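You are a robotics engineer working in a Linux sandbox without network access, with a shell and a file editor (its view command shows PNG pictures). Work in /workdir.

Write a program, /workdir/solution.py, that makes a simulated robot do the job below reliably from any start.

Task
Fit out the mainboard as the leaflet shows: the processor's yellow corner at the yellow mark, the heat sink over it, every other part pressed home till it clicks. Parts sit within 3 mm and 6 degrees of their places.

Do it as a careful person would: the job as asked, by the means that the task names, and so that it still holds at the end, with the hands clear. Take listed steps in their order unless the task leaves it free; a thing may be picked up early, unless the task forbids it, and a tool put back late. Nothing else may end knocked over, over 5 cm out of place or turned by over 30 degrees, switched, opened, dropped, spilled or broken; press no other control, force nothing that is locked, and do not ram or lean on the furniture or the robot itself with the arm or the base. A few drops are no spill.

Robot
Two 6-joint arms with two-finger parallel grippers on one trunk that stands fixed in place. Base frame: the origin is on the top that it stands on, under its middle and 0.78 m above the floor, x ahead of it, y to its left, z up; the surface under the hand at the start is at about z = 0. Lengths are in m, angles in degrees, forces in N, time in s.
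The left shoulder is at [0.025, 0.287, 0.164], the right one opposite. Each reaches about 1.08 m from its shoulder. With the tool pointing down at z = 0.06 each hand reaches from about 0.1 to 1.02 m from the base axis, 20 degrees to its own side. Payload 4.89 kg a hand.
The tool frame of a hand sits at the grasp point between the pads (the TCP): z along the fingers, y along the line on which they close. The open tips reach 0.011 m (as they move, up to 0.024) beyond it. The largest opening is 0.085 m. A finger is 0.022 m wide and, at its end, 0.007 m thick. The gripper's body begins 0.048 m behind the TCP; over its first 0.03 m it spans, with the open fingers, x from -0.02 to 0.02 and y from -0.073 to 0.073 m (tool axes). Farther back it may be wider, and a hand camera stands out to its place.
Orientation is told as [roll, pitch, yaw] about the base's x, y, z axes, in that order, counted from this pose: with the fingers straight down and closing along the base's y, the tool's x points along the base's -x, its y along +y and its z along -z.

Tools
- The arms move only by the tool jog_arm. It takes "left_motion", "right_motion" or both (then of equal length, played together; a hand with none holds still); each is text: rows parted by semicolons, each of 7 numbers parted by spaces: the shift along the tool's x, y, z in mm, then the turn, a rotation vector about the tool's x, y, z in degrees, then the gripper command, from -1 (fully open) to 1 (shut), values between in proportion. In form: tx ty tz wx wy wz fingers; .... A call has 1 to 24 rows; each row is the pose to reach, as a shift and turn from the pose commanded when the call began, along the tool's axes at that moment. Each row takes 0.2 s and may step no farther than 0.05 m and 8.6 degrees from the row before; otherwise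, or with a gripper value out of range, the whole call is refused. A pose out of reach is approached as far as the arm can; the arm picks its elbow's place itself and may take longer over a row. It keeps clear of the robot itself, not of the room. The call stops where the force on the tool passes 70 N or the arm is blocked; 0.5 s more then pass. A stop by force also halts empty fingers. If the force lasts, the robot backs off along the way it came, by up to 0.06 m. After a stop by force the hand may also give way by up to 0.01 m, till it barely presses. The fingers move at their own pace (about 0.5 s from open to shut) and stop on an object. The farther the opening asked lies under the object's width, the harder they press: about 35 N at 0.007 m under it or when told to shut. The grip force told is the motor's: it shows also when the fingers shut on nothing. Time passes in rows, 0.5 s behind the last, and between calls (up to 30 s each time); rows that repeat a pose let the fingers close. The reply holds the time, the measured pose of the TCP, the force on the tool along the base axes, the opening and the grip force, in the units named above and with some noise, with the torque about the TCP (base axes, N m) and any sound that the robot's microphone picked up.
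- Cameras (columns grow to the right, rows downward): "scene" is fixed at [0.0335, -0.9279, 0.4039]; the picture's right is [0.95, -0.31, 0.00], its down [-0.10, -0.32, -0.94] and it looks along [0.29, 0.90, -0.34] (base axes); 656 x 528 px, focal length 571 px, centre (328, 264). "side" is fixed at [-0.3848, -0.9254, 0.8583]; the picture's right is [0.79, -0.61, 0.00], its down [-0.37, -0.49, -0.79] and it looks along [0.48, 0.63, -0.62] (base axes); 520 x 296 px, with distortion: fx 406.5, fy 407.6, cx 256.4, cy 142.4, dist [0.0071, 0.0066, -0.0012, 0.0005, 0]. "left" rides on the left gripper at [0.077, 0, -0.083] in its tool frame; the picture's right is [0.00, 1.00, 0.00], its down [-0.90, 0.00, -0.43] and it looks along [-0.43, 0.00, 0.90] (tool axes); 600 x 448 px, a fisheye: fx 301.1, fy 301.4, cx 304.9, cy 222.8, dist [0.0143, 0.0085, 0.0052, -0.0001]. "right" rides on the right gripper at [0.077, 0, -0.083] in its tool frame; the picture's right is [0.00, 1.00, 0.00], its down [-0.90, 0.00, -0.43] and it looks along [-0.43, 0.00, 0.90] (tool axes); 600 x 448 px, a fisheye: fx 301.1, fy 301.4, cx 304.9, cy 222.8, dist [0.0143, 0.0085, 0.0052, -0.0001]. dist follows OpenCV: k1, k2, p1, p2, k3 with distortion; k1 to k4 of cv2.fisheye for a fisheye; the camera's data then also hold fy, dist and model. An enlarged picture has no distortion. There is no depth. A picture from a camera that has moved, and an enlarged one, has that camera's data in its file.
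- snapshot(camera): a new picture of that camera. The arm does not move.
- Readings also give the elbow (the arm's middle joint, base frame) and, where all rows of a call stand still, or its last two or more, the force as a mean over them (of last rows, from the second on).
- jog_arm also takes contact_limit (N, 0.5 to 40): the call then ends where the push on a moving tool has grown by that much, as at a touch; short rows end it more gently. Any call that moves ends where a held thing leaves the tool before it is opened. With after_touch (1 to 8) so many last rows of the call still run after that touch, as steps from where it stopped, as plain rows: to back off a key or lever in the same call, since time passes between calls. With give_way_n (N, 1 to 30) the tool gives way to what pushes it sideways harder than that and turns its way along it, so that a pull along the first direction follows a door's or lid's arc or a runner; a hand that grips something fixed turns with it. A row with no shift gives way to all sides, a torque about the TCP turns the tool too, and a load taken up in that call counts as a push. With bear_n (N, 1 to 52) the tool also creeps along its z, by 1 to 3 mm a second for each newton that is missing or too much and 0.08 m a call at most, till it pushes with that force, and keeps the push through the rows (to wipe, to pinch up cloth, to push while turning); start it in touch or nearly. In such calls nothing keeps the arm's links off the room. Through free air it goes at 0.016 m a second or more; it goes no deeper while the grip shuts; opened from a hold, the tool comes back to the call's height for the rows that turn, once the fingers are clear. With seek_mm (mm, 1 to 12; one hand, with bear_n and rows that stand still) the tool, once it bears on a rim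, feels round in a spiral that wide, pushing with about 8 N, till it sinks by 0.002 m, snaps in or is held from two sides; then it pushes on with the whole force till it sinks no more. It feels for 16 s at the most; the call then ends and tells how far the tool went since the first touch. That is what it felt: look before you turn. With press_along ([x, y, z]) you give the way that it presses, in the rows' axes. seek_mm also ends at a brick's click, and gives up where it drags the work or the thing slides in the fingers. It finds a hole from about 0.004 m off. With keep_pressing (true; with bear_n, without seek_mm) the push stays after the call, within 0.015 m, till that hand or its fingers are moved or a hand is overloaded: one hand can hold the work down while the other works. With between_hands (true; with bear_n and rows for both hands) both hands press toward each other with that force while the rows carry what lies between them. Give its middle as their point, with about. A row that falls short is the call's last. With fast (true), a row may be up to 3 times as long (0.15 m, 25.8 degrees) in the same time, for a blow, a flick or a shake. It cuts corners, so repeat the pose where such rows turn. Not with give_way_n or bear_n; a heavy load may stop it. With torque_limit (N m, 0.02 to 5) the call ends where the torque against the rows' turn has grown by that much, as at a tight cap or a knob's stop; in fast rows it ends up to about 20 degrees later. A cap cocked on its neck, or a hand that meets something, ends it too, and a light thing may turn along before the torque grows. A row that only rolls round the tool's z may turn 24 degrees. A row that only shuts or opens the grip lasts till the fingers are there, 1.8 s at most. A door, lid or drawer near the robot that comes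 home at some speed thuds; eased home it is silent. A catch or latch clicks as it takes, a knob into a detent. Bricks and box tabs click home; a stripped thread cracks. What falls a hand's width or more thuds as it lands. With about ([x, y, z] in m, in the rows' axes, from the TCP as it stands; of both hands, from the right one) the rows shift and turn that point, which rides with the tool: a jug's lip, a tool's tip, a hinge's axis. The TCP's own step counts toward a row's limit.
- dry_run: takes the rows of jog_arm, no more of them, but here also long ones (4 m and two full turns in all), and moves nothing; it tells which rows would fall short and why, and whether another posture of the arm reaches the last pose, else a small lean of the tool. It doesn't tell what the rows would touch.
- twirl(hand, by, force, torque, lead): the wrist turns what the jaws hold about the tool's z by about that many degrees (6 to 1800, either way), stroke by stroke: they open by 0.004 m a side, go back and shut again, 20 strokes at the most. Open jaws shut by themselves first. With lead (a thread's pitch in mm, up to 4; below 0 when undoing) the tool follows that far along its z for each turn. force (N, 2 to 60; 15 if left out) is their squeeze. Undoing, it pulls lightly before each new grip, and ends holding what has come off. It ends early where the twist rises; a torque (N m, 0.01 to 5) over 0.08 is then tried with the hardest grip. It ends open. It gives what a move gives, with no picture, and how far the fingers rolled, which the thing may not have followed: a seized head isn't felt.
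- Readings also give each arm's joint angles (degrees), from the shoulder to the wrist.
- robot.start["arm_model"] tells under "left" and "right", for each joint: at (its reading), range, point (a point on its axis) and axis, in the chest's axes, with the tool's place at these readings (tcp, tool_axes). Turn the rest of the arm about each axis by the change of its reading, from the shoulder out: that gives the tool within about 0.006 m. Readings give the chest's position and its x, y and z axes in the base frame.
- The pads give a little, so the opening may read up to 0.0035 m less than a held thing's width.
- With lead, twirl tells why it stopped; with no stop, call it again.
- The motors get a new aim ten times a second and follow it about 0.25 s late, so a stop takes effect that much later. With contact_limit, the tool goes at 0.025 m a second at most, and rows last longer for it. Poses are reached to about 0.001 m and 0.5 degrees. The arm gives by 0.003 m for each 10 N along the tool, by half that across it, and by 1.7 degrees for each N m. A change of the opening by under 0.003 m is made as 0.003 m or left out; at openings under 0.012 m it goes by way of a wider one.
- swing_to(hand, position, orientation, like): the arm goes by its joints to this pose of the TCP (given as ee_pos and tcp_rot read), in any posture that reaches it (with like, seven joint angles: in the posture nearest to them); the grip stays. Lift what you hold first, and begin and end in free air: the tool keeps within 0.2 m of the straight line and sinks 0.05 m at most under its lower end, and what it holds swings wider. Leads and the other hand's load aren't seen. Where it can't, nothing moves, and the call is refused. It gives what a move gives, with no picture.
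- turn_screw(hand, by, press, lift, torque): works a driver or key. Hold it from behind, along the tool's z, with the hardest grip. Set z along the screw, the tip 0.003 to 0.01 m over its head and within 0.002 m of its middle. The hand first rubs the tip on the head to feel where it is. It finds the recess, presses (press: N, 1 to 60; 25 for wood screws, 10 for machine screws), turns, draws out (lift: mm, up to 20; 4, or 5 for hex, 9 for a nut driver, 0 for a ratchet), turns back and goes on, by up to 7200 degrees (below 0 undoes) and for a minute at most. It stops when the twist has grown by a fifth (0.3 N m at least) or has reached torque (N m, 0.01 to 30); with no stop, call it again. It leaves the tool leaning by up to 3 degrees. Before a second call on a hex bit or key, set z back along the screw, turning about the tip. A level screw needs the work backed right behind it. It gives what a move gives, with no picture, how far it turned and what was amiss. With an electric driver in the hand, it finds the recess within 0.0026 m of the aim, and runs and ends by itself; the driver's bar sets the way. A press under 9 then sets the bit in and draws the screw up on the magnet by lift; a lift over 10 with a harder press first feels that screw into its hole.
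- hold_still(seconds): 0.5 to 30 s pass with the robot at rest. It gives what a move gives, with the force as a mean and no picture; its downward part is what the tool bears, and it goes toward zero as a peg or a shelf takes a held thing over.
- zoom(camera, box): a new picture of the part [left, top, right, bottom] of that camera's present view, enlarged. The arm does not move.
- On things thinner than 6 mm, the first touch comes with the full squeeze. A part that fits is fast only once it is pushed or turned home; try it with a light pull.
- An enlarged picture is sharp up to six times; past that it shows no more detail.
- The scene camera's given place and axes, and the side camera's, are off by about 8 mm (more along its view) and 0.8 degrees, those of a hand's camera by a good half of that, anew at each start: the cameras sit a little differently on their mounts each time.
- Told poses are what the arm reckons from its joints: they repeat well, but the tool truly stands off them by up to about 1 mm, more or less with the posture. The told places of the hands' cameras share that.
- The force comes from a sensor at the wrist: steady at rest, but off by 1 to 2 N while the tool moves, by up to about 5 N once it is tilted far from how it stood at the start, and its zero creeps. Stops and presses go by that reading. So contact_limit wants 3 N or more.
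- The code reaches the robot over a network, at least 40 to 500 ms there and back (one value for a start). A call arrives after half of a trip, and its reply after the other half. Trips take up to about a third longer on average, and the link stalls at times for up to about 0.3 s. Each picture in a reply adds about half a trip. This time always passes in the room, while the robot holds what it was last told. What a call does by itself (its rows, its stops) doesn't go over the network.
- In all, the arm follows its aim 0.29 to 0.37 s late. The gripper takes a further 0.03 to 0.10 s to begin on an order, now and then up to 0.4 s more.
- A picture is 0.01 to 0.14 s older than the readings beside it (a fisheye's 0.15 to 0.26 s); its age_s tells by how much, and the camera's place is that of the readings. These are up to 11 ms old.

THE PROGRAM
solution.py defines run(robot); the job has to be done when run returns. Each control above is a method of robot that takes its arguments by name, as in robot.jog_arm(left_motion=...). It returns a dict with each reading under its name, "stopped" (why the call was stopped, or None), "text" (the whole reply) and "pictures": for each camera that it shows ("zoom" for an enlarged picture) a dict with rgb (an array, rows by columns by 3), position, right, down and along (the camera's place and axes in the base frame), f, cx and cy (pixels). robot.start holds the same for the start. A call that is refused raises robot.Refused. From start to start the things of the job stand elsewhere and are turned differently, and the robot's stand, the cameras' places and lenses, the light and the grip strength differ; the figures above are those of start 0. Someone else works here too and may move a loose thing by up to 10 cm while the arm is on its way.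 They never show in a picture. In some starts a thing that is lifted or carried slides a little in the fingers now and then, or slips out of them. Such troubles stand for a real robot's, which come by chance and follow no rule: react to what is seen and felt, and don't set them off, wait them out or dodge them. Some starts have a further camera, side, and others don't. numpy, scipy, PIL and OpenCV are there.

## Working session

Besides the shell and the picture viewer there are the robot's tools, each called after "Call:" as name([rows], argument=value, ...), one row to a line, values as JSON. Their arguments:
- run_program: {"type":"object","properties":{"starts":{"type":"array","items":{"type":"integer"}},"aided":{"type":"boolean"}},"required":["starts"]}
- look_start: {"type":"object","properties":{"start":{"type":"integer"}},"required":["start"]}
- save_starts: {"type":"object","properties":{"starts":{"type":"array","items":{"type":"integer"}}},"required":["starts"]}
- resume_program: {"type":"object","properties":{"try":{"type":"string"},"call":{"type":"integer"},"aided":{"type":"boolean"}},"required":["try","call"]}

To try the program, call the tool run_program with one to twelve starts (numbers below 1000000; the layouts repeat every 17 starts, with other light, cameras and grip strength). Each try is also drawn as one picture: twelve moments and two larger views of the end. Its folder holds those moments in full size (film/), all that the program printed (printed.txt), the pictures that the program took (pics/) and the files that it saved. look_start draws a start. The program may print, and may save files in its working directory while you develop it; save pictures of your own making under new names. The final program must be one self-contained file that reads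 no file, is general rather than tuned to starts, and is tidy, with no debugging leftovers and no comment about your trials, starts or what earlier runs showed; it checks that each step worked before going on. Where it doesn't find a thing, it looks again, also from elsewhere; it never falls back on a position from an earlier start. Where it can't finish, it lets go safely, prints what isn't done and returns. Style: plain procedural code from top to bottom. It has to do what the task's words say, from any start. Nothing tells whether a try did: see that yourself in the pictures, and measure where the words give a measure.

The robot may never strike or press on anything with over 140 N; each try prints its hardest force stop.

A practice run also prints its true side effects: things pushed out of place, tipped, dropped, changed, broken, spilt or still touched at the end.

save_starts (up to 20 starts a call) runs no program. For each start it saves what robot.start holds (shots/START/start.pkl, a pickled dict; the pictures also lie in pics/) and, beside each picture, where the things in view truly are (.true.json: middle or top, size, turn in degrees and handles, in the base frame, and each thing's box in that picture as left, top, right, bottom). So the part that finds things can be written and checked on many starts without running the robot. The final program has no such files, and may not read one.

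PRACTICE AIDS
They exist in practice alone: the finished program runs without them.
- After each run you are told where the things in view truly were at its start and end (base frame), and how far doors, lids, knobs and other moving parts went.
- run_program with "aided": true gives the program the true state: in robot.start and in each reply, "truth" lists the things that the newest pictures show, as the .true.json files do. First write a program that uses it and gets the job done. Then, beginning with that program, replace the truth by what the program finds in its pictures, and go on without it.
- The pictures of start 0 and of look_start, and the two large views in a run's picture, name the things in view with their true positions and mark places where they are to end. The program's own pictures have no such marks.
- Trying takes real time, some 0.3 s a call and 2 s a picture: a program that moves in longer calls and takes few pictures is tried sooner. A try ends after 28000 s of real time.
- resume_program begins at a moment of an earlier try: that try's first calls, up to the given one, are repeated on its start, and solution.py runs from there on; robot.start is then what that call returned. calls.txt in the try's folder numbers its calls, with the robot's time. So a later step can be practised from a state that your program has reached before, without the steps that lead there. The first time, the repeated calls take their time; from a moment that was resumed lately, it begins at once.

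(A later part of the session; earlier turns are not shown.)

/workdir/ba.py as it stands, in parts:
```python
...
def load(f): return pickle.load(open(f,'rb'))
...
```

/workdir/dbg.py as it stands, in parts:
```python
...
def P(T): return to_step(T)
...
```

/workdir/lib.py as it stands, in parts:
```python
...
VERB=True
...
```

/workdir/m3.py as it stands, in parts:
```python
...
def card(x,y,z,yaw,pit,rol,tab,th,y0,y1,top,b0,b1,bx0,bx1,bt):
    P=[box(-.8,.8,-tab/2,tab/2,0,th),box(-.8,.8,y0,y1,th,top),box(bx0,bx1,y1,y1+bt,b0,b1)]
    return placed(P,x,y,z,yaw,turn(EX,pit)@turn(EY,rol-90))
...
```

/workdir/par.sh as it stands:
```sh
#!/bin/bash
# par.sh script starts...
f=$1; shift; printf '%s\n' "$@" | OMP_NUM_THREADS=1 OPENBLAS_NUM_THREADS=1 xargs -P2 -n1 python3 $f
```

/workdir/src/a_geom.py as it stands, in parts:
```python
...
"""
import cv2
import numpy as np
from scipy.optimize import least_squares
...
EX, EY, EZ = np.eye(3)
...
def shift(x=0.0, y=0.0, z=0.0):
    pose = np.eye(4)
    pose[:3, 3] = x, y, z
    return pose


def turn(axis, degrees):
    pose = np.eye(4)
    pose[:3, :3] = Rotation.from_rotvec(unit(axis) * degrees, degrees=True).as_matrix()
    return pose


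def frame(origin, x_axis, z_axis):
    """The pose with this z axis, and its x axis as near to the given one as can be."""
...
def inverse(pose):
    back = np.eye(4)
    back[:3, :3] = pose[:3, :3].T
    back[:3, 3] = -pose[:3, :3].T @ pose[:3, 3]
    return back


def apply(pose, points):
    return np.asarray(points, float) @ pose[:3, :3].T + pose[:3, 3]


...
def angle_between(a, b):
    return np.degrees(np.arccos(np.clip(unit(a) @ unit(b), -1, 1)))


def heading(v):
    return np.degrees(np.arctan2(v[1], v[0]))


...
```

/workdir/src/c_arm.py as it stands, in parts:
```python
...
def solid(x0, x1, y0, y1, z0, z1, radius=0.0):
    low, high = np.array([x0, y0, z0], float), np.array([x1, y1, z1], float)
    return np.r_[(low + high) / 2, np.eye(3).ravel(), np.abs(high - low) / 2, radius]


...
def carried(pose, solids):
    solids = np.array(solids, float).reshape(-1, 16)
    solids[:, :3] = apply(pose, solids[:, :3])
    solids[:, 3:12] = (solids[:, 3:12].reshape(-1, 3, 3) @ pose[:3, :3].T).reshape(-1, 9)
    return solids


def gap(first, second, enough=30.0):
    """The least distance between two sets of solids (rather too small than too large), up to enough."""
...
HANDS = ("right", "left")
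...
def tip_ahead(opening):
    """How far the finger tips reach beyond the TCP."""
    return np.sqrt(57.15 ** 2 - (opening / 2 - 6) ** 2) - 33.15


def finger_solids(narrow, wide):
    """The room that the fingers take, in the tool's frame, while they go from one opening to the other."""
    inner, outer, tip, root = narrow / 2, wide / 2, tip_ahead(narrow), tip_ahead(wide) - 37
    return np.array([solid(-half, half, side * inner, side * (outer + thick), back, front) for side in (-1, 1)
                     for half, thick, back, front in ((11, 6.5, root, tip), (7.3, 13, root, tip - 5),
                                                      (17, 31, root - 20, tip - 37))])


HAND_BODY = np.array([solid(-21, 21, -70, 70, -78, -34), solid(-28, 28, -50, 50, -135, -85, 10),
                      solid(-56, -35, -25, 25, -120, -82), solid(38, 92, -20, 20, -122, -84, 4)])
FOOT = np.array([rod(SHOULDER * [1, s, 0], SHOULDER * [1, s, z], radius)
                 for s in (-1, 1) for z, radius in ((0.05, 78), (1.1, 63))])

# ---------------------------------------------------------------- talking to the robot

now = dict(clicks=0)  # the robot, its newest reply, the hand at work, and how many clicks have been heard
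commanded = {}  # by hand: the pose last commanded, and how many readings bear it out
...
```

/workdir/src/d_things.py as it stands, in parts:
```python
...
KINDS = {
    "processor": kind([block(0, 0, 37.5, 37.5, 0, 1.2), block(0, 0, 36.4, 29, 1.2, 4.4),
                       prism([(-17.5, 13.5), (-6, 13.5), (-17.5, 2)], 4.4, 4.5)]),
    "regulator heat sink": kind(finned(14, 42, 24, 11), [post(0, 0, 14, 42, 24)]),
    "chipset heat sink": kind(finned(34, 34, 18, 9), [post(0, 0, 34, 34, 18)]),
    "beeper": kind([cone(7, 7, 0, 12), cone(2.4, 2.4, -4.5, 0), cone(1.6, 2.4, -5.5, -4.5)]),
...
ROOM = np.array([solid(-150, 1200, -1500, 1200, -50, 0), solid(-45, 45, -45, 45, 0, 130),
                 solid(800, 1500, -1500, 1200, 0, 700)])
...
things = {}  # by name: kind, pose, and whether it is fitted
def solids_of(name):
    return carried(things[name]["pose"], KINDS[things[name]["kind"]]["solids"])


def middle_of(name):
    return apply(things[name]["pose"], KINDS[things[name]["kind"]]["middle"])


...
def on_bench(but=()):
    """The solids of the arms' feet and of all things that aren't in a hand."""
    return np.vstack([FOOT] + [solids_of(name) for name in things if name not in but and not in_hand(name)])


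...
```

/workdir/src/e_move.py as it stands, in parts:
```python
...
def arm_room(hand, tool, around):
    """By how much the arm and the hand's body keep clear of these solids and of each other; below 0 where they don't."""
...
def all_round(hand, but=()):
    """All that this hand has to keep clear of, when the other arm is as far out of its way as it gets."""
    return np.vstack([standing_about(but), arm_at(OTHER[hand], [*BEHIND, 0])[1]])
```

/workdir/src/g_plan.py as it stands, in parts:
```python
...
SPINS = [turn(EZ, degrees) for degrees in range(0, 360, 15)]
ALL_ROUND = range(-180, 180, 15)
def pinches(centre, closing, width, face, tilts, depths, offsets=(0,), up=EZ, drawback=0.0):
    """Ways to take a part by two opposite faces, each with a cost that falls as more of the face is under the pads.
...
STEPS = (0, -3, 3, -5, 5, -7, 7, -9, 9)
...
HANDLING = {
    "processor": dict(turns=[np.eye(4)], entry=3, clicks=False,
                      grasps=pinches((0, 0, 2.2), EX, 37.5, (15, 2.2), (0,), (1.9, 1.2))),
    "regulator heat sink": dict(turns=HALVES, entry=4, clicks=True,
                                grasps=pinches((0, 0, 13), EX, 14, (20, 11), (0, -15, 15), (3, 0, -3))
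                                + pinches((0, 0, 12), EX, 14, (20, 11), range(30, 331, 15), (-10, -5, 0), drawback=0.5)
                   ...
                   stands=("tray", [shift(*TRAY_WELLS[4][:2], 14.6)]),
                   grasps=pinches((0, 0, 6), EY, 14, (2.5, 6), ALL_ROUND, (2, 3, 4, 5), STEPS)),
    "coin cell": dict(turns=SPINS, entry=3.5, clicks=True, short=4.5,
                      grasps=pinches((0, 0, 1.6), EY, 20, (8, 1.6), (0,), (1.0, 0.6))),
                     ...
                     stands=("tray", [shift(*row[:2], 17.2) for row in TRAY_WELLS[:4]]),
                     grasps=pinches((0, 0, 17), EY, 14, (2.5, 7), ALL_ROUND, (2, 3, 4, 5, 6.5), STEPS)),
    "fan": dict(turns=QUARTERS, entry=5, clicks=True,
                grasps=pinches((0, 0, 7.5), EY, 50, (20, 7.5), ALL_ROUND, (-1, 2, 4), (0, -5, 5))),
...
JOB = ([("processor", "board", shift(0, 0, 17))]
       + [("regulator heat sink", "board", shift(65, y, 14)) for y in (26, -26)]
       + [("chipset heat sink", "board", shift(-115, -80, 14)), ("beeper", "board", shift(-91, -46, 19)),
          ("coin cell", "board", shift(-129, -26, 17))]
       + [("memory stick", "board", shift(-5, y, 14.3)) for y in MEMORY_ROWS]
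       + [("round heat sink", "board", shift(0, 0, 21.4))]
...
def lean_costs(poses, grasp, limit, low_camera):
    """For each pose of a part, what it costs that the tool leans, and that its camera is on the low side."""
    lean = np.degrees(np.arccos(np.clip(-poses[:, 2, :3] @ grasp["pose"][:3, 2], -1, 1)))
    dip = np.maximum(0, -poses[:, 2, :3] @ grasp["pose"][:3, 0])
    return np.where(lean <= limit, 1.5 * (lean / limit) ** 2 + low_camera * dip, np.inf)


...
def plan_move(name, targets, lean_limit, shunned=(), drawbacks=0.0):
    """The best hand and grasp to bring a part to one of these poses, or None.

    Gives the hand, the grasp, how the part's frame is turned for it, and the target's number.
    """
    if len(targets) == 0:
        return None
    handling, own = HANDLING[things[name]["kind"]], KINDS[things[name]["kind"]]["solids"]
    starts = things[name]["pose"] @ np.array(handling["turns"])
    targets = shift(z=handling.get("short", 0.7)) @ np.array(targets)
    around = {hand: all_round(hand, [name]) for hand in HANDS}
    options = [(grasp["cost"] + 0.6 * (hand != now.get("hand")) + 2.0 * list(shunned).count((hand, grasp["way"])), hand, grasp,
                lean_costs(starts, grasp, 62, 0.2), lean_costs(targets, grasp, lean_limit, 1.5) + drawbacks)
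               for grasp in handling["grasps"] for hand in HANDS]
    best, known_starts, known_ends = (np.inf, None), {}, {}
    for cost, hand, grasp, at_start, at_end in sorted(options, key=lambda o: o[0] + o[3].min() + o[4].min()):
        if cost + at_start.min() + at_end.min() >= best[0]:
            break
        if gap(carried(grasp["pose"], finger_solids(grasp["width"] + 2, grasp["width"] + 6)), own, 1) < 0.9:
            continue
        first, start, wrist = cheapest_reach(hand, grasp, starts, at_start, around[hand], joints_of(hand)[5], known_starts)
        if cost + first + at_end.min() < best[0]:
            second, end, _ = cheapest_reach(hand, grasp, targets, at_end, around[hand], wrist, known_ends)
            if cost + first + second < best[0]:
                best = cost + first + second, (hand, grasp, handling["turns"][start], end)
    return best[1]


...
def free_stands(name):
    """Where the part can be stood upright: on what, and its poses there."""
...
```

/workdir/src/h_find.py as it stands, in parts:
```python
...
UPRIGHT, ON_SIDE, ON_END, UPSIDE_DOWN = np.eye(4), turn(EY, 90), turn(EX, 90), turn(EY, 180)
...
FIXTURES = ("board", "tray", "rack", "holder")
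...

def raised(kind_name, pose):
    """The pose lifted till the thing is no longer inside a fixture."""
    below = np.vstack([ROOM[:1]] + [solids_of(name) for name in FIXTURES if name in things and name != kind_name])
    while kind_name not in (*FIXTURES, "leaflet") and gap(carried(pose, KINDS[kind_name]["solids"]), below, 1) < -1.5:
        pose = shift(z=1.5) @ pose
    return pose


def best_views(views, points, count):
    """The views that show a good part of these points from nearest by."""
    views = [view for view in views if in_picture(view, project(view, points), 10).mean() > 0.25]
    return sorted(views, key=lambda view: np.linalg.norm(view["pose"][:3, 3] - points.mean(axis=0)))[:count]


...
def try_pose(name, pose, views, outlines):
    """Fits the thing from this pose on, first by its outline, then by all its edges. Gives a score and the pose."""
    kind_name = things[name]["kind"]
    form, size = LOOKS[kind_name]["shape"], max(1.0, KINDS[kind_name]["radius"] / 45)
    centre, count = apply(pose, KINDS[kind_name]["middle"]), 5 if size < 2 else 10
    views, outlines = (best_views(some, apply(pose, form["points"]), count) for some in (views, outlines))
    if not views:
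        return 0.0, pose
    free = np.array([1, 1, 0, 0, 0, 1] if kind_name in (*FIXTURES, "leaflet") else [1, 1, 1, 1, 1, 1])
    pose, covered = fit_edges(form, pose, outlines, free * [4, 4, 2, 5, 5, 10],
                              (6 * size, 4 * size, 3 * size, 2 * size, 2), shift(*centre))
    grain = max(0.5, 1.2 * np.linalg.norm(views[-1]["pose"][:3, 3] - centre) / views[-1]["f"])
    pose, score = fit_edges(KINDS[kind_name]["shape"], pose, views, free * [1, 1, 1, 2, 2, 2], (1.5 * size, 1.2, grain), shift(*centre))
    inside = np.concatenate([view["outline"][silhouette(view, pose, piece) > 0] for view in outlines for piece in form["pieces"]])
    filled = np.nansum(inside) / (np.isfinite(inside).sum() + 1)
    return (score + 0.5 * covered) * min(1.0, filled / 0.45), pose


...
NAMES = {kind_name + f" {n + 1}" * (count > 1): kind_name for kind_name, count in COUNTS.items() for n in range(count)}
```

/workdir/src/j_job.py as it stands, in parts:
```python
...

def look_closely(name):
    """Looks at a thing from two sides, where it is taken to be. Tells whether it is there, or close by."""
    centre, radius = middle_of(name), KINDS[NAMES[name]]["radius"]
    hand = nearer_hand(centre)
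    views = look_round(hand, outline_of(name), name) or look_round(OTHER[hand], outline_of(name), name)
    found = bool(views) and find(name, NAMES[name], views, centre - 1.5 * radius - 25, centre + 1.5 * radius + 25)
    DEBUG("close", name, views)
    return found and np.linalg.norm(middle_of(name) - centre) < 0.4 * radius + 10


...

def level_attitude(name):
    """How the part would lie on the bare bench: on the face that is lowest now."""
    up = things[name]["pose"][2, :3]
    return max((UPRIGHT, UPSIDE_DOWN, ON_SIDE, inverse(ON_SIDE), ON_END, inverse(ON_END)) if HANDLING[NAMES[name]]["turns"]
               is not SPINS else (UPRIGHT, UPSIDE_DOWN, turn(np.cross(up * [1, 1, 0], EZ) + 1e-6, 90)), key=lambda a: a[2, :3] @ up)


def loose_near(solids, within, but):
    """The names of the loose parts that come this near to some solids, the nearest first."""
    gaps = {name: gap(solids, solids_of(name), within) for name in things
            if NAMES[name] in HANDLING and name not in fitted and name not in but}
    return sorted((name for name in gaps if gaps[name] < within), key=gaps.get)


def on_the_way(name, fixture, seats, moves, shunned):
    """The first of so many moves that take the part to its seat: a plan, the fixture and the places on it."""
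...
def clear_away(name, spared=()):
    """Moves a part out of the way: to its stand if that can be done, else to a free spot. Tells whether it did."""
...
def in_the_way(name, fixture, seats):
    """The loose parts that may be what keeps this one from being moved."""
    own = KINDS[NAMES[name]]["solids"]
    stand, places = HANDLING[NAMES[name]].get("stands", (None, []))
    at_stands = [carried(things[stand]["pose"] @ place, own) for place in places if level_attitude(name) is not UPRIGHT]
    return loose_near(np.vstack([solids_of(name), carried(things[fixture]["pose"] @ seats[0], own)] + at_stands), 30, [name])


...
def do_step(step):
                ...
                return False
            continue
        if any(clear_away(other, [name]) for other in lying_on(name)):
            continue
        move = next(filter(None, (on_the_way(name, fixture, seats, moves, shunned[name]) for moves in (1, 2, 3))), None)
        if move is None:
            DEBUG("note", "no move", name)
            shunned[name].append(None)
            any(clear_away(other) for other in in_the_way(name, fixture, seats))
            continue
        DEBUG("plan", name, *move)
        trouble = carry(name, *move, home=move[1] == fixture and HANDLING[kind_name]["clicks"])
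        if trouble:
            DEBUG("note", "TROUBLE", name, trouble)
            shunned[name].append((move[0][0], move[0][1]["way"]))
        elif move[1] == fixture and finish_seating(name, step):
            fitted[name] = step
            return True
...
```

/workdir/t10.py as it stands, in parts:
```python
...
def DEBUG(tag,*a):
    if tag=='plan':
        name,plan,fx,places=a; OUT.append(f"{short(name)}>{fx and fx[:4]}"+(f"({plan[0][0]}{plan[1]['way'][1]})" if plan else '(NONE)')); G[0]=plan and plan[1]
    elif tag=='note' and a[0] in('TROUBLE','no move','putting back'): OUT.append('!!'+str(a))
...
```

```bash
cd /workdir && cat > t11.py <<'E'
exec(open('lib.py').read()); exec(open('mock.py').read()); VERB=False
for s in (1,3):
    things.clear(); things.update(pickle.load(open(f'runs/013_start{s}/things.pk','rb'))); st=pickle.load(open(f'shots/{s}/start.pkl','rb')); now.update(reply=st,hand='right')
    for n in list(things):
        if 'regul' in n or 'chipset' in n: del things[n]
    f,pl=free_stands('beeper'); print(len(pl),P(things['tray']['pose']))
    poses=things[f]['pose']@np.array(pl); t=time.time(); p=plan_move('beeper',poses,72); print(p and (p[0],p[1]['way'],p[1]['cost']),time.time()-t)
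    T=things['beeper']['pose']
    for g in HANDLING['beeper']['grasps']:
        if g['way'][1] in (30,45,60) and g['cost']<3.2:
            fg=finger_solids(14,18); ar=all_round('right',['beeper'])
            a=[(round(gap(carried(T@t@g['pose'],fg),ar,4),1),round(arm_room('right',T@t@g['pose'],ar))) for t in SPINS if lean_costs((T@t)[None],g,62,0)[0]<9]
            b=[(round(gap(carried(shift(z=.7)@q@g['pose'],fg),ar,4),1),round(arm_room('right',q@g['pose'],ar))) for q in poses]
            a=[x for x in a if x[1]>=0]; b=[x for x in b if x[1]>=0]
            print(g['way'],'%.2f'%g['cost'],g['pose'][:3,3].round(1),max(a,default=None),max(b,default=None))
E
python3 t11.py | cut -c1-150 | head -50
```

```text
24 [ 280.11 -222.1     0.     -0.     -0.     -0.01]
None 1.113135814666748
(1, 30, 0) 2.46 [11.  0. 25.] None (np.float64(2.7), 18)
(1, 30, 1) 2.46 [11.  0. 25.] None (np.float64(2.7), 18)
(1, 30, 0) 2.58 [13.6  0.  23.5] None (np.float64(2.7), 18)
(1, 30, 1) 2.58 [13.6  0.  23.5] None (np.float64(2.7), 18)
(1, 30, 0) 2.58 [ 8.4  0.  26.5] None (np.float64(2.7), 18)
(1, 30, 1) 2.58 [ 8.4  0.  26.5] None (np.float64(2.7), 18)
(1, 30, 0) 2.66 [15.3  0.  22.5] None (np.float64(2.7), 18)
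(1, 30, 1) 2.66 [15.3  0.  22.5] None (np.float64(2.7), 18)
(1, 30, 0) 2.66 [ 6.7  0.  27.5] None (np.float64(2.7), 18)
(1, 30, 1) 2.66 [ 6.7  0.  27.5] None (np.float64(2.7), 18)
(1, 30, 0) 2.90 [17.1  0.  21.5] None (np.float64(2.6), 18)
(1, 30, 1) 2.90 [17.1  0.  21.5] (np.float64(-0.1), 1) (np.float64(2.6), 18)
(1, 30, 0) 2.74 [ 4.9  0.  28.5] None (np.float64(3.1), 18)
(1, 30, 1) 2.74 [ 4.9  0.  28.5] None (np.float64(3.1), 18)
(1, 30, 0) 3.00 [ 3.2  0.  29.5] None (4, 18)
(1, 30, 1) 3.00 [ 3.2  0.  29.5] None (4, 18)
(1, 30, 0) 2.29 [10.5  0.  24.2] None (np.float64(1.8), 18)
(1, 30, 1) 2.29 [10.5  0.  24.2] None (np.float64(1.8), 18)
(1, 30, 0) 2.41 [13.1  0.  22.7] None (np.float64(1.8), 18)
(1, 30, 1) 2.41 [13.1  0.  22.7] None (np.float64(1.8), 18)
(1, 30, 0) 2.41 [ 7.9  0.  25.7] None (np.float64(1.8), 18)
(1, 30, 1) 2.41 [ 7.9  0.  25.7] None (np.float64(1.8), 18)
(1, 30, 0) 2.49 [14.8  0.  21.7] None (np.float64(1.8), 18)
(1, 30, 1) 2.49 [14.8  0.  21.7] None (np.float64(1.8), 18)
(1, 30, 0) 2.49 [ 6.2  0.  26.7] None (np.float64(1.8), 18)
(1, 30, 1) 2.49 [ 6.2  0.  26.7] None (np.float64(1.8), 18)
(1, 30, 0) 2.70 [16.6  0.  20.7] None (np.float64(1.7), 18)
(1, 30, 1) 2.70 [16.6  0.  20.7] (np.float64(-0.7), 1) (np.float64(1.7), 18)
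(1, 30, 0) 2.59 [ 4.4  0.  27.7] None (np.float64(2.3), 18)
(1, 30, 1) 2.59 [ 4.4  0.  27.7] None (np.float64(2.3), 18)
(1, 30, 0) 2.88 [ 2.7  0.  28.7] None (np.float64(3.2), 18)
(1, 30, 1) 2.88 [ 2.7  0.  28.7] None (np.float64(3.2), 18)
(1, 30, 0) 2.15 [10.   0.  23.3] None (np.float64(0.9), 18)
(1, 30, 1) 2.15 [10.   0.  23.3] None (np.float64(0.9), 18)
(1, 30, 0) 2.27 [12.6  0.  21.8] None (np.float64(0.9), 18)
(1, 30, 1) 2.27 [12.6  0.  21.8] None (np.float64(0.9), 18)
(1, 30, 0) 2.27 [ 7.4  0.  24.8] None (np.float64(0.9), 18)
(1, 30, 1) 2.27 [ 7.4  0.  24.8] None (np.float64(0.9), 18)
(1, 30, 0) 2.35 [14.3  0.  20.8] None (np.float64(0.9), 18)
(1, 30, 1) 2.35 [14.3  0.  20.8] None (np.float64(0.9), 18)
(1, 30, 0) 2.35 [ 5.7  0.  25.8] None (np.float64(0.9), 18)
(1, 30, 1) 2.35 [ 5.7  0.  25.8] None (np.float64(0.9), 18)
(1, 30, 0) 2.53 [16.1  0.  19.8] None (np.float64(0.8), 18)
(1, 30, 1) 2.53 [16.1  0.  19.8] (np.float64(-1.2), 0) (np.float64(0.8), 18)
(1, 30, 0) 2.47 [ 3.9  0.  26.8] None (np.float64(1.5), 18)
(1, 30, 1) 2.47 [ 3.9  0.  26.8] None (np.float64(1.5), 18)
(1, 30, 0) 3.06 [17.8  0.  18.8] None (np.float64(-0.2), 18)
(1, 30, 1) 3.06 [17.8  0.  18.8] (np.float64(0.4), 2) (np.float64(-0.2), 18)Traceback (most recent call last):
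  File "/workdir/t11.py", line 15, in <module>
    print(g['way'],'%.2f'%g['cost'],g['pose'][:3,3].round(1),max(a,default=None),max(b,default=None))
    ~~~~~^^^^^^^^^^^^^^^^^^^^^^^^^^^^^^^^^^^^^^^^^^^^^^^^^^^^^^^^^^^^^^^^^^^^^^^^^^^^^^^^^^^^^^^^^^^^
BrokenPipeError: [Errno 32] Broken pipe
```

```bash
cd /workdir && cat > t11.py <<'E'
exec(open('lib.py').read()); exec(open('mock.py').read()); VERB=False
_p=plan_move
def plan_move(name,poses,lim,*a):
    t=time.time(); p=_p(name,poses,lim,*a); print('   plan from',middle_of(name).round(0),things[name]['pose'][:3,2],lim,len(poses),p and (p[0],p[1]['way'],round(p[1]['cost'],2),poses[p[3]][:3,3].round(0)),'%.1fs'%(time.time()-t)); return p
for s in (1,2):
    things.clear(); things.update(pickle.load(open(f'runs/013_start{s}/things.pk','rb'))); st=pickle.load(open(f'shots/{s}/start.pkl','rb')); now.update(reply=st,hand='right')
    for n in list(things):
        if 'regul' in n or 'chipset' in n or 'proc' in n: del things[n]
    on_the_way('beeper','board',JOB[4][2]@np.array(SPINS),3,())
E
python3 t11.py | cut -c1-190
```

```text
   plan from [ 214. -201.    7.] [ 1.   -0.07  0.06] 72 40 ('right', (1, -90, 0), np.float64(2.24), array([ 157., -131.,    7.])) 0.6s
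   plan from [ 160. -130.    7.] [0.99 0.17 0.  ] 72 24 None 1.0s
   plan from [ 214. -201.    7.] [ 1.   -0.07  0.06] 72 40 ('right', (1, -90, 0), np.float64(2.24), array([ 207., -253.,    7.])) 0.6s
   plan from [ 210. -255.    7.] [ 0.82 -0.58  0.  ] 72 24 None 1.0s
   plan from [ 214. -201.    7.] [ 1.   -0.07  0.06] 72 40 ('right', (1, -90, 0), np.float64(2.24), array([183.,  67.,   7.])) 0.6s
   plan from [185.  70.   7.] [0.58 0.82 0.  ] 72 24 None 0.9s
   plan from [ 214. -201.    7.] [ 1.   -0.07  0.06] 72 40 ('right', (1, -90, 0), np.float64(2.24), array([ 209., -177.,    7.])) 0.6s
   plan from [ 210. -180.    7.] [ 0.17 -0.99  0.  ] 72 24 None 0.7s
   plan from [ 214. -201.    7.] [ 1.   -0.07  0.06] 72 40 ('right', (1, -90, 0), np.float64(2.24), array([186.,  -8.,   7.])) 0.6s
   plan from [185.  -5.   7.] [-0.17  0.99  0.  ] 72 24 None 1.0s
   plan from [ 214. -201.    7.] [ 1.   -0.07  0.06] 72 40 ('right', (1, -90, 0), np.float64(2.24), array([ 212., -177.,    7.])) 0.7s
   plan from [ 210. -180.    7.] [-0.58 -0.82  0.  ] 72 24 None 0.6s
   plan from [ 528. -127.    3.] [-0.97 -0.24 -0.05] 72 40 ('right', (1, -75, 1), np.float64(3.44), array([ 588., -254.,    7.])) 1.0s
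   plan from [ 585. -255.    7.] [-0.96 -0.26  0.  ] 72 24 None 0.9s
   plan from [ 528. -127.    3.] [-0.97 -0.24 -0.05] 72 40 ('right', (1, -75, 1), np.float64(3.44), array([538.,  -7.,   7.])) 0.9s
   plan from [535.  -5.   7.] [-0.87  0.5   0.  ] 72 24 ('right', (1, 45, 1), np.float64(2.63), array([ 380., -366.,   15.])) 0.9s
   plan from [ 380. -366.   18.] [ 0. -0.  1.] 22 24 ('right', (1, 0, 1), np.float64(2.33), array([304., -46.,  19.])) 0.3s
```

```bash
cd /workdir && python3 - <<'E'
s=open('src/g_plan.py').read()
s=s.replace('''    starts = things[name]["pose"] @ np.array(handling["turns"])
''','''    turns = np.array(handling["turns"])
    if handling["turns"] is SPINS:
        turns = turn(EZ, heading(things[name]["pose"][2, :3])) @ turns
    starts = things[name]["pose"] @ turns
''')
s=s.replace('''(hand, grasp, handling["turns"][start], end)''','''(hand, grasp, turns[start], end)''')
open('src/g_plan.py','w').write(s)
s=open('src/j_job.py').read()
a=s.index('def level_attitude'); b=s.index('def loose_near')
la=s[a:b]; s=s[:a]+s[b:]
s=s.replace('''def look_closely(name):''',la+'''def settle(name):
    """A part that lies alone on the bench lies flat on it, unless it is a card."""
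    pose, middle = things[name]["pose"], middle_of(name)
    corners, up = KINDS[NAMES[name]]["shape"]["corners"], pose[:3, :3] @ level_attitude(name)[2, :3]
    if (NAMES[name] in HANDLING and "card" not in name and up[2] > 0.95 and apply(pose, corners)[:, 2].min() < 3
            and gap(solids_of(name), on_bench([name]), 3) > 2):
        pose = shift(*middle) @ turn(np.cross(up, EZ), angle_between(up, EZ)) @ shift(*-middle) @ pose
        things[name]["pose"] = shift(z=-apply(pose, corners)[:, 2].min()) @ pose


def look_closely(name):''')
s=s.replace('''    DEBUG("close", name, views)
''','''    DEBUG("close", name, views)
    settle(name)
''')
s=s.replace('''            any(clear_away(other) for other in in_the_way(name, fixture, seats))
            continue''','''            if not any(clear_away(other) for other in in_the_way(name, fixture, seats)) and shunned[name].count(None) > 2:
                return False
            continue''')
open('src/j_job.py','w').write(s)
E
time ./par.sh t10.py 0 1 2 3 4 5 6 7 8 9 10 11
```

```text
Not done: beeper, coin cell, memory stick, memory stick, memory stick, memory stick, round heat sink, push pin, push pin, push pin, push pin, fan, blue card, yellow card
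0 calls 92 pics 36 clock 213 cpu 33 regulator1>None(l-60) regulator2>None(r45) !!('no move', 'beeper') !!('no move', 'beeper') !!('no move', 'beeper')
Not done: push pin, push pin, fan, blue card, yellow card
1 calls 292 pics 130 clock 616 cpu 58 regulator1>None(r-60) regulator2>None(r-90) regulator2>None(r60) beeper>tray(r-45) !!('no move', 'push pin 1') !!('no move', 'push pin 1') !!('no move', 'push pin 2') !!('no move', 'push pin 2') pin3>None(r-90) pin3>tray(r-45) !!('no move', 'push pin 1') !!('no move', 'push pin 1') !!('no move', 'push pin 2') !!('no move', 'push pin 2') pin4>tray(r60) !!('no move', 'push pin 1') !!('no move', 'push pin 1') !!('no move', 'push pin 2') !!('no move', 'push pin 2') !!('no move', 'push pin 1')
Not done: push pin, fan, blue card, yellow card
2 calls 310 pics 129 clock 673 cpu 60 regulator1>None(r60) regulator2>None(r60) beeper>tray(l45) !!('no move', 'push pin 1') !!('no move', 'push pin 1') pin2>tray(l60) !!('no move', 'push pin 1') !!('no move', 'push pin 1') pin3>None(r-90) pin3>tray(r-60) !!('no move', 'push pin 1') !!('no move', 'push pin 1') pin4>tray(r-60) !!('no move', 'push pin 1') !!('no move', 'push pin 1') !!('no move', 'push pin 1')
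All parts are fitted.
3 calls 377 pics 147 clock 803 cpu 56 regulator1>None(l-60) beeper>None(l-105) beeper>tray(r-45) pin1>tray(r60) pin2>tray(r-60) pin3>tray(r60) pin4>tray(r-60) bluecard>hold(l60) yellowcard>None(l100) yellowcard>hold(l30)
Not done: chipset heat sink, beeper, coin cell, memory stick, memory stick, memory stick, memory stick, round heat sink, push pin, push pin, push pin, push pin, fan, blue card, yellow card
5 calls 64 pics 27 clock 156 cpu 6 regulator1>None(r-60) !!('no move', 'chipset heat sink') !!('no move', 'chipset heat sink') !!('no move', 'chipset heat sink')
Not done: blue card, yellow card
4 calls 330 pics 133 clock 698 cpu 53 regulator2>None(l60) beeper>tray(r-45) pin1>tray(r60) pin2>tray(r-60) pin3>None(r-105) pin3>tray(r60) pin4>None(r-90) pin4>tray(r-60) !!('no move', 'blue card') !!('no move', 'blue card') !!('no move', 'blue card')
Not done: chipset heat sink, beeper, coin cell, memory stick, memory stick, memory stick, memory stick, round heat sink, push pin, push pin, push pin, push pin, fan, blue card, yellow card
7 calls 91 pics 37 clock 205 cpu 12 regulator1>None(l-45) !!('no move', 'chipset heat sink') coincell>None(l0) !!('no move', 'chipset heat sink') pin1>None(r-90) !!('no move', 'chipset heat sink')
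All parts are fitted.
8 calls 375 pics 144 clock 843 cpu 41 regulator1>None(r60) regulator2>None(r-45) beeper>tray(r-45) pin1>tray(r-60) pin2>tray(r-60) pin3>tray(r-60) pin4>tray(r60) bluecard>hold(r60) yellowcard>hold(l70)
Not done: push pin, fan, blue card, yellow card
9 calls 255 pics 107 clock 530 cpu 36 beeper>None(r-90) beeper>tray(r-45) pin2>tray(l60) pin3>tray(l-60) !!('no move', 'push pin 4') !!('no move', 'push pin 4') !!('no move', 'push pin 4')
Not done: regulator heat sink, chipset heat sink, beeper, coin cell, memory stick, memory stick, memory stick, memory stick, round heat sink, push pin, push pin, push pin, push pin, fan, blue card, yellow card
6 calls 48 pics 21 clock 113 cpu 117 regulator1>None(r45) !!('no move', 'regulator heat sink 2') !!('no move', 'regulator heat sink 2') !!('no move', 'regulator heat sink 2')
All parts are fitted.
11 calls 368 pics 147 clock 769 cpu 47 regulator1>None(r-45) beeper>tray(r45) pin1>tray(r-60) pin2>tray(r60) pin3>tray(r-60) pin4>tray(r60) bluecard>None(l90) bluecard>hold(l30) yellowcard>None(l90) yellowcard>hold(r60)
Not done: push pin, fan, blue card, yellow card
10 calls 349 pics 140 clock 759 cpu 60 regulator2>None(r-105) regulator2>None(l60) regulator1>None(r210) regulator1>None(l315) beeper>tray(r-30) !!('no move', 'push pin 1') pin3>None(r-105) !!('no move', 'push pin 1') pin2>None(r-90) pin2>tray(r60) !!('no move', 'push pin 1') !!('no move', 'push pin 1') pin3>tray(l-60) !!('no move', 'push pin 1') !!('no move', 'push pin 1') pin4>tray(r60) !!('no move', 'push pin 1') !!('no move', 'push pin 1') !!('no move', 'push pin 1')
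real	5m1.675s
user	9m46.289s
sys	0m0.799s
```

```bash
cd /workdir && cat >> lib.py <<'E'
def whynot(name):
    T=things[name]['pose']; k=things[name]['kind']; turns=np.array(HANDLING[k]['turns'])
    if HANDLING[k]['turns'] is SPINS: turns=turn(EZ,heading(T[2,:3]))@turns
    print(name,middle_of(name).round(0),'up',T[2,:3],'z',T[:3,2],'lowest %.1f'%apply(T,KINDS[k]['shape']['corners'])[:,2].min(),{n:round(float(g),1) for n in things if n!=name and (g:=gap(solids_of(name),solids_of(n),25))<25})
    for h in HANDS:
        ar=all_round(h,[name]); best=[]; known={}
        for g in HANDLING[k]['grasps']:
            if gap(carried(g["pose"], finger_solids(g["width"] + 2, g["width"] + 6)), KINDS[k]['solids'], 1) < 0.9: continue
            for n,t in enumerate(turns):
                if lean_costs((T@t)[None],g,62,0)[0]<9 and abs((T@t@g['pose'])[2,1])<.5:
                    tool=T@t@g['pose']; key=(n,g['way'])
                    if key not in known: known[key]=min(arm_room(h,p,ar) for p in (tool,tool@shift(z=-45)))
                    best.append((min(known[key]/3,gap(carried(tool,finger_solids(g['width'],g['width']+4)),ar,4)-.5),round(known[key]),g['way'],n))
        best.sort(key=lambda b:-b[0]); print('   ',h,[(round(float(b[0]),1),*b[1:]) for b in best[:3]],'ways ok',sorted({b[2][1] for b in best if b[0]>0}))
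E
cat > t11.py <<'E'
exec(open('lib.py').read()); exec(open('mock.py').read()); VERB=False
for s,name in ((0,'beeper'),(1,'push pin 1'),(1,'push pin 2'),(2,'push pin 1'),(5,'chipset heat sink'),(4,'blue card'),(7,'chipset heat sink'),(9,'push pin 4'),(6,'regulator heat sink 2'),(10,'push pin 1')):
    things.clear(); things.update(pickle.load(open(f'runs/013_start{s}/things.pk','rb'))); st=pickle.load(open(f'shots/{s}/start.pkl','rb')); now.update(reply=st,hand='right')
    settle(name); print(s,end=' '); whynot(name)
E
python3 t11.py | cut -c1-220
```

```text
0 beeper [ 635. -314.    7.] up [-1.    0.09 -0.  ] z [ 0.95 -0.32 -0.  ] lowest 0.0 {}
    right [(3.5, 18, (1, -120, 1), 12), (3.5, 18, (1, -105, 0), 12), (3.5, 18, (1, -105, 1), 12)] ways ok [-135, -120, -105, -90, -75, 75, 90, 105, 120, 135]
    left [(3.3, 10, (1, -120, 0), 12), (3.3, 10, (1, -120, 1), 12), (3.3, 10, (1, 120, 0), 0)] ways ok [-135, -120, 120, 135]
1 push pin 1 [530. -39.   7.] up [-0.98  0.22  0.  ] z [ 0.46 -0.89  0.  ] lowest 0.0 {}
    right [(0.9, 3, (1, 135, 0), 0), (0.9, 3, (1, 135, 0), 0), (0.9, 3, (1, 135, 0), 0)] ways ok [-135, -105, -90, 90, 105, 135]
    left [(1.1, 3, (1, 135, 0), 0), (1.1, 3, (1, 135, 0), 0), (1.1, 3, (1, 135, 0), 0)] ways ok [-135, -105, -90, 90, 105, 135]
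1 push pin 2 [531.  76.   7.] up [-0.92  0.4   0.  ] z [-0.96  0.29  0.  ] lowest 0.0 {}
    right [(3.5, 18, (1, -75, 1), 12), (3.5, 11, (1, -60, 0), 12), (3.5, 11, (1, 60, 1), 0)] ways ok [-90, -75, -60, 60, 75, 90]
    left [(3.5, 18, (1, -75, 1), 12), (3.5, 18, (1, 75, 0), 0), (3.5, 18, (1, 75, 0), 0)] ways ok [-90, -75, -60, 60, 75, 90]
2 push pin 1 [ 334. -428.    7.] up [-0.88 -0.48  0.  ] z [ 0.52 -0.85  0.  ] lowest 0.0 {'tray': 22.7}
    right [(3.5, 18, (1, -90, 0), 12), (3.5, 18, (1, -90, 1), 12), (3.5, 18, (1, -90, 0), 12)] ways ok [-105, -90, -75, -60, 60, 75, 90, 105]
    left [(3.5, 18, (1, -120, 0), 12), (3.5, 18, (1, -105, 0), 12), (3.5, 18, (1, -105, 0), 12)] ways ok [-120, -105, -90, 90, 105, 120]
5 chipset heat sink [ 148. -534.    2.] up [ 0.24  0.26 -0.94] z [-0.34 -0.08 -0.94] lowest -14.6 {}
    right [(-5.6, 16, (0, -165, 1), 1), (-5.6, 16, (0, -165, 0), 1), (-5.6, 16, (0, 165, 1), 0)] ways ok []
    left [(-5.9, -5, (1, -165, 1), 0), (-5.9, -5, (1, 165, 0), 1), (-7.5, -1, (1, -150, 0), 0)] ways ok []
4 blue card [585. 320.  16.] up [-1.   -0.06  0.01] z [-0.41  0.91  0.01] lowest 2.6 {'holder': -5.0}
    right [(3.3, 10, (2, 180, 0), 0), (3.3, 10, (2, 180, 1), 0), (0.9, 10, (2, 180, 1), 0)] ways ok [180]
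    left [(3.5, 18, (2, 180, 0), 0), (3.5, 18, (2, 180, 1), 0), (0.9, 18, (2, 180, 1), 0)] ways ok [180]
7 chipset heat sink [ 282. -337.   11.] up [0.23 0.21 0.95] z [ 0.3  -0.1   0.95] lowest -4.7 {'tray': -12.7}
    right [(-0.7, 18, (1, 15, 1), 0), (-0.7, 18, (1, 15, 0), 0), (-0.7, 18, (1, -15, 1), 1)] ways ok []
    left [(-0.7, 18, (1, 15, 1), 0), (-0.7, 18, (1, -15, 0), 1), (-0.8, 18, (1, 15, 1), 0)] ways ok []
9 push pin 4 [ 577. -406.    7.] up [-0.93  0.36 -0.  ] z [ 0.68 -0.73 -0.  ] lowest 0.0 {}
    right [(3.5, 18, (1, -135, 1), 12), (3.5, 18, (1, -120, 0), 12), (3.5, 18, (1, -120, 1), 12)] ways ok [-135, -120, -105, -90, -75, 75, 90, 105, 120, 135]
    left [(3.5, 18, (1, -120, 0), 12), (3.5, 18, (1, -105, 0), 12), (3.5, 18, (1, 105, 1), 0)] ways ok [-135, -120, -105, 105, 120, 135]
6 regulator heat sink 2 [ 293. -274.   13.] up [-1.    0.02  0.03] z [-1.   -0.01  0.03] lowest 4.8 {'tray': -3.2, 'processor': 18.9}
    right [(3.5, 16, (1, -135, 1), 0), (3.5, 18, (1, -120, 1), 0), (3.5, 18, (1, -120, 1), 0)] ways ok [-135, -120, -105, -90, 90, 105, 120, 135]
    left [(3.5, 18, (1, -90, 0), 0), (3.5, 18, (1, -90, 1), 0), (3.5, 18, (1, -90, 0), 0)] ways ok [-90, -75, -60, -45, -30, 30, 45, 60, 75, 90]
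10 push pin 1 [520. -71.   7.] up [-0.91  0.41 -0.  ] z [ 0.31  0.95 -0.  ] lowest 0.0 {'board': 22.0, 'push pin 3': 21.3}
    right [(-3.9, -12, (1, -135, 1), 11), (-3.9, -12, (1, -135, 1), 11), (-3.9, -12, (1, -135, 1), 11)] ways ok []
    left [(-3.9, -12, (1, -135, 1), 11), (-3.9, -12, (1, -135, 1), 11), (-3.9, -12, (1, -135, 1), 11)] ways ok []
```

```bash
cd /workdir && python3 - <<'E'
s=open('src/c_arm.py').read()
a=s.index('def finger_solids'); b=s.index('FOOT = ')
s=s[:a]+'''@cache
def finger_solids(narrow, wide):
    """The room that the fingers take, in the tool's frame, while they go from one opening to the other."""
    inner, outer, tip, root = narrow / 2, wide / 2, tip_ahead(narrow), tip_ahead(wide) - 37
    solids = []
    for side in (-1, 1):
        solids += [solid(-half, half, side * inner, side * (outer + thick), back, front) for half, thick, back, front in
                   ((11, 6.5, root, tip), (7.3, 13, root, tip - 5), (17, 31, root - 20, tip - 37))]
        joint, knuckle = np.array([0, side * (outer + 24), root - 10]), np.array([0, side * (52 + wide / 7), -64 - wide / 4])
        solids += [*carried(frame(joint, EX, knuckle - joint), solid(-17, 17, -10, 10, 0, np.linalg.norm(knuckle - joint) + 9))]
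    return np.array(solids)


HAND_BODY = np.array([solid(-21, 21, -46, 46, -92, -48), solid(-30, 30, -34, 34, -135, -85, 10),
                      solid(-56, -35, -25, 25, -120, -82), solid(38, 92, -20, 20, -122, -84, 4)])
'''+s[b:]
open('src/c_arm.py','w').write(s)
s=open('src/a_geom.py').read()
s=s.replace('import cv2\n','from functools import cache\n\nimport cv2\n')
open('src/a_geom.py','w').write(s)

s=open('src/g_plan.py').read()
s=s.replace('''    turns = np.array(handling["turns"])
    if handling["turns"] is SPINS:
        turns = turn(EZ, heading(things[name]["pose"][2, :3])) @ turns
    starts = things[name]["pose"] @ turns
''','''    starts = things[name]["pose"] @ np.array(handling["turns"])
''')
s=s.replace('''(hand, grasp, turns[start], end)''','''(hand, grasp, handling["turns"][start], end)''')
a=s.index('    options = [(grasp["cost"]'); b=s.index('        first, start, wrist')
s=s[:a]+'''    ways, leans = {grasp["way"]: grasp for grasp in handling["grasps"]}, {}
    for way, grasp in ways.items():
        at_start, at_end = lean_costs(starts, grasp, 62, 0.2), lean_costs(targets, grasp, lean_limit, 1.5) + drawbacks
        leans[way] = at_start.min() + at_end.min(), at_start, at_end
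    options = [(grasp["cost"] + 0.6 * (hand != now["hand"]) + 2.0 * shunned.count((hand, grasp["way"])), hand, grasp)
               for grasp in handling["grasps"] for hand in HANDS]
    best, known_starts, known_ends = (np.inf, None), {}, {}
    for cost, hand, grasp in sorted(options, key=lambda option: option[0] + leans[option[2]["way"]][0]):
        least, at_start, at_end = leans[grasp["way"]]
        if cost + least >= best[0]:
            break
        if "fits" not in grasp:
            grasp["fits"] = gap(carried(grasp["pose"], finger_solids(grasp["width"] + 2, grasp["width"] + 6)), own, 1) > 0.9
        if not grasp["fits"]:
            continue
'''+s[b:]
s=s.replace('''grasps=pinches((0, 0, 6), EY, 14, (2.5, 6), ALL_ROUND, (2, 3, 4, 5), STEPS)),''','''grasps=pinches((0, 0, 6), EY, 14, (2.5, 6), ALL_ROUND, (2, 3, 4, 5), STEPS)
                   + pinches((0, 0, 3.25), EZ, 17.5, (4, 4), (0, -15, 15), (4,), up=EX, drawback=2)),''')
s=s.replace('''grasps=pinches((0, 0, 17), EY, 14, (2.5, 7), ALL_ROUND, (2, 3, 4, 5, 6.5), STEPS)),''','''grasps=pinches((0, 0, 17), EY, 14, (2.5, 7), ALL_ROUND, (2, 3, 4, 5, 6.5), STEPS)
                     + pinches((0, 0, 7.75), EZ, 32.5, (4, 4), (0, -15, 15), (4,), up=EX, drawback=2)),''')
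open('src/g_plan.py','w').write(s)

s=open('src/j_job.py').read()
a=s.index('    up = things[name]["pose"][2, :3]\n    return max('); b=s.index('def settle')
s=s[:a]+'''    faces = (UPRIGHT, UPSIDE_DOWN, ON_SIDE, inverse(ON_SIDE), ON_END, inverse(ON_END))
    return max(faces, key=lambda attitude: attitude[2, :3] @ things[name]["pose"][2, :3])


'''+s[b:]
s=s.replace('''    """A part that lies alone on the bench lies flat on it, unless it is a card."""
''','''    """Spins a round part's frame till its x points up. A part alone on the bench lies flat on it, unless it is a card."""
    if HANDLING.get(NAMES[name], {}).get("turns") is SPINS:
        things[name]["pose"] = things[name]["pose"] @ turn(EZ, heading(things[name]["pose"][2, :3]))
''')
open('src/j_job.py','w').write(s)

s=open('src/h_find.py').read()
s=s.replace('''    return (score + 0.5 * covered) * min(1.0, filled / 0.45), pose
''','''    return (score + 0.5 * covered) * min(1.0, filled / 0.45) * np.interp(sunk_in(kind_name, pose), (3, 10), (1, 0.7)), pose
''')
a=s.index('def raised'); b=s.index('def best_views')
s=s[:a]+'''def sunk_in(kind_name, pose):
    """How deep a loose part would be inside the bench or a fixture's plate in this pose."""
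    below = np.vstack([ROOM[:1]] + [solids_of(name)[:1] for name in FIXTURES if name in things])
    return -gap(carried(pose, KINDS[kind_name]["solids"]), below, 1) if kind_name in HANDLING else 0


def raised(kind_name, pose):
    """The pose lifted till the thing is no longer inside a fixture."""
    below = np.vstack([ROOM[:1]] + [solids_of(name) for name in FIXTURES if name in things])
    while kind_name in HANDLING and gap(carried(pose, KINDS[kind_name]["solids"]), below, 1) < -1.5:
        pose = shift(z=1.5) @ pose
    return pose


'''+s[b:]
open('src/h_find.py','w').write(s)
E
time ./par.sh t10.py 0 1 2 6 9 10
```

```text
Not done: beeper, coin cell, memory stick, memory stick, memory stick, memory stick, round heat sink, push pin, push pin, push pin, push pin, fan, blue card, yellow card
0 calls 97 pics 36 clock 236 cpu 21 regulator1>None(l-60) regulator2>None(r45) !!('no move', 'beeper') !!('no move', 'beeper') !!('no move', 'beeper')
All parts are fitted.
1 calls 432 pics 159 clock 940 cpu 54 regulator1>None(r-60) regulator2>None(r-90) regulator2>None(r60) beeper>tray(r-45) pin1>None(r105) pin1>tray(r-60) pin2>None(r75) pin2>tray(l60) pin3>None(r90) pin3>tray(r-60) pin4>tray(r60) bluecard>hold(r60) yellowcard>None(l80) yellowcard>hold(r60)
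All parts are fitted.
2 calls 404 pics 157 clock 848 cpu 36 regulator1>None(r60) regulator2>None(r60) beeper>tray(l45) pin1>None(r90) pin1>tray(r-60) pin2>tray(r60) pin3>None(r90) pin3>tray(r-60) pin4>tray(r-60) !!('no move', 'blue card') yellowcard>hold(l70) bluecard>None(l90) bluecard>hold(l70)
All parts are fitted.
9 calls 347 pics 140 clock 713 cpu 32 beeper>None(r90) beeper>tray(r-45) pin2>tray(l60) pin3>tray(l-60) pin4>None(r90) pin4>tray(r-60) bluecard>hold(l60) yellowcard>hold(l60)
Not done: regulator heat sink, chipset heat sink, beeper, coin cell, memory stick, memory stick, memory stick, memory stick, round heat sink, push pin, push pin, push pin, push pin, fan, blue card, yellow card
6 calls 48 pics 21 clock 113 cpu 60 regulator1>None(r45) !!('no move', 'regulator heat sink 2') !!('no move', 'regulator heat sink 2') !!('no move', 'regulator heat sink 2')
Not done: push pin, fan, blue card, yellow card
10 calls 340 pics 137 clock 753 cpu 54 regulator2>None(r-105) regulator2>None(l60) regulator1>None(r210) regulator1>None(l315) beeper>tray(r-30) !!('no move', 'push pin 1') pin3>None(r105) !!('no move', 'push pin 1') pin2>tray(r30) !!('no move', 'push pin 1') !!('no move', 'push pin 1') pin3>tray(l-45) !!('no move', 'push pin 1') !!('no move', 'push pin 1') pin4>tray(r-60) !!('no move', 'push pin 1') !!('no move', 'push pin 1') !!('no move', 'push pin 1')
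real	2m26.532s
user	4m20.814s
sys	0m0.333s
```

```bash
cd /workdir && cat > t11.py <<'E'
exec(open('lib.py').read()); exec(open('mock.py').read()); VERB=False
_p=plan_move
def plan_move(name,poses,lim,*a):
    t=time.time(); p=_p(name,poses,lim,*a); print('   plan from',middle_of(name).round(0),things[name]['pose'][:3,2],lim,len(poses),p and (p[0],p[1]['way'],round(p[1]['cost'],2),poses[p[3]][:3,3].round(0)),'%.1fs'%(time.time()-t)); return p
def setup(s):
    things.clear(); things.update(pickle.load(open(f'runs/013_start{s}/things.pk','rb'))); st=pickle.load(open(f'shots/{s}/start.pkl','rb')); now.update(reply=st,hand='right')
setup(0); settle('beeper'); on_the_way('beeper','board',JOB[4][2]@np.array(SPINS),3,())
setup(6); B=things['board']['pose']; n='regulator heat sink 2'; things['regulator heat sink 1']['pose']=B@JOB[1][2]; things[n]['pose']=B@JOB[2][2]; whynot(n); print(P(things['leaflet']['pose']))
setup(10); settle('push pin 1'); whynot('push pin 1'); print(P(things['leaflet']['pose']))
E
python3 t11.py | cut -c1-220
```

```text
   plan from [ 635. -314.    7.] [ 0.95 -0.32 -0.  ] 72 40 ('right', (1, 90, 1), np.float64(2.0), array([ 607., -280.,    7.])) 0.1s
   plan from [ 610. -280.    7.] [ 1. -0.  0.] 72 24 None 0.2s
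   plan from [ 635. -314.    7.] [ 0.95 -0.32 -0.  ] 72 40 ('right', (1, 90, 1), np.float64(2.0), array([ 633., -403.,    7.])) 0.1s
   plan from [ 635. -405.    7.] [ 0.71 -0.71  0.  ] 72 24 None 0.1s
   plan from [ 635. -314.    7.] [ 0.95 -0.32 -0.  ] 72 40 ('right', (1, 90, 1), np.float64(2.0), array([ 658., -332.,    7.])) 0.1s
   plan from [ 660. -330.    7.] [0.71 0.71 0.  ] 72 24 None 0.1s
   plan from [ 635. -314.    7.] [ 0.95 -0.32 -0.  ] 72 40 ('right', (1, 90, 1), np.float64(2.0), array([ 585., -352.,    7.])) 0.1s
   plan from [ 585. -355.    7.] [-0. -1.  0.] 72 24 None 0.3s
   plan from [ 635. -314.    7.] [ 0.95 -0.32 -0.  ] 72 40 ('right', (1, 105, 1), np.float64(2.36), array([ 635., -208.,    7.])) 0.6s
   plan from [ 635. -205.    7.] [0. 1. 0.] 72 24 None 0.3s
   plan from [ 635. -314.    7.] [ 0.95 -0.32 -0.  ] 72 40 ('right', (1, 90, 1), np.float64(2.0), array([ 637., -403.,    7.])) 0.1s
   plan from [ 635. -405.    7.] [-0.71 -0.71  0.  ] 72 24 None 0.4s
regulator heat sink 2 [410. -77.  26.] up [-0.  0.  1.] z [ 0. -0.  1.] lowest 14.0 {'board': -0.0, 'regulator heat sink 1': 10.0}
    right [(-0.0, 18, (0, 300, 1), 1), (-0.0, 18, (0, 60, 0), 0), (-0.6, 18, (1, -45, 1), 0)] ways ok []
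    left [(-0.6, 18, (1, -45, 1), 0), (-0.6, 12, (1, -45, 0), 0), (-0.6, 12, (1, 45, 1), 1)] ways ok []
[659.43  35.61   0.66   0.    -0.   173.93]
push pin 1 [520. -71.   7.] up [ 1.  0. -0.] z [ 0.31  0.95 -0.  ] lowest 0.0 {'board': 24.1, 'push pin 3': 21.6}
    right [(0.1, 9, (1, -105, 0), 11), (0.1, 9, (1, -105, 1), 11), (0.1, 9, (1, 105, 0), 23)] ways ok [-105, 105]
    left [(0.1, 9, (1, -105, 0), 11), (0.1, 9, (1, -105, 1), 11), (0.1, 9, (1, 105, 0), 23)] ways ok [-105, 105]
[ 753.43  -48.36    0.66   -0.      0.   -177.55]
```

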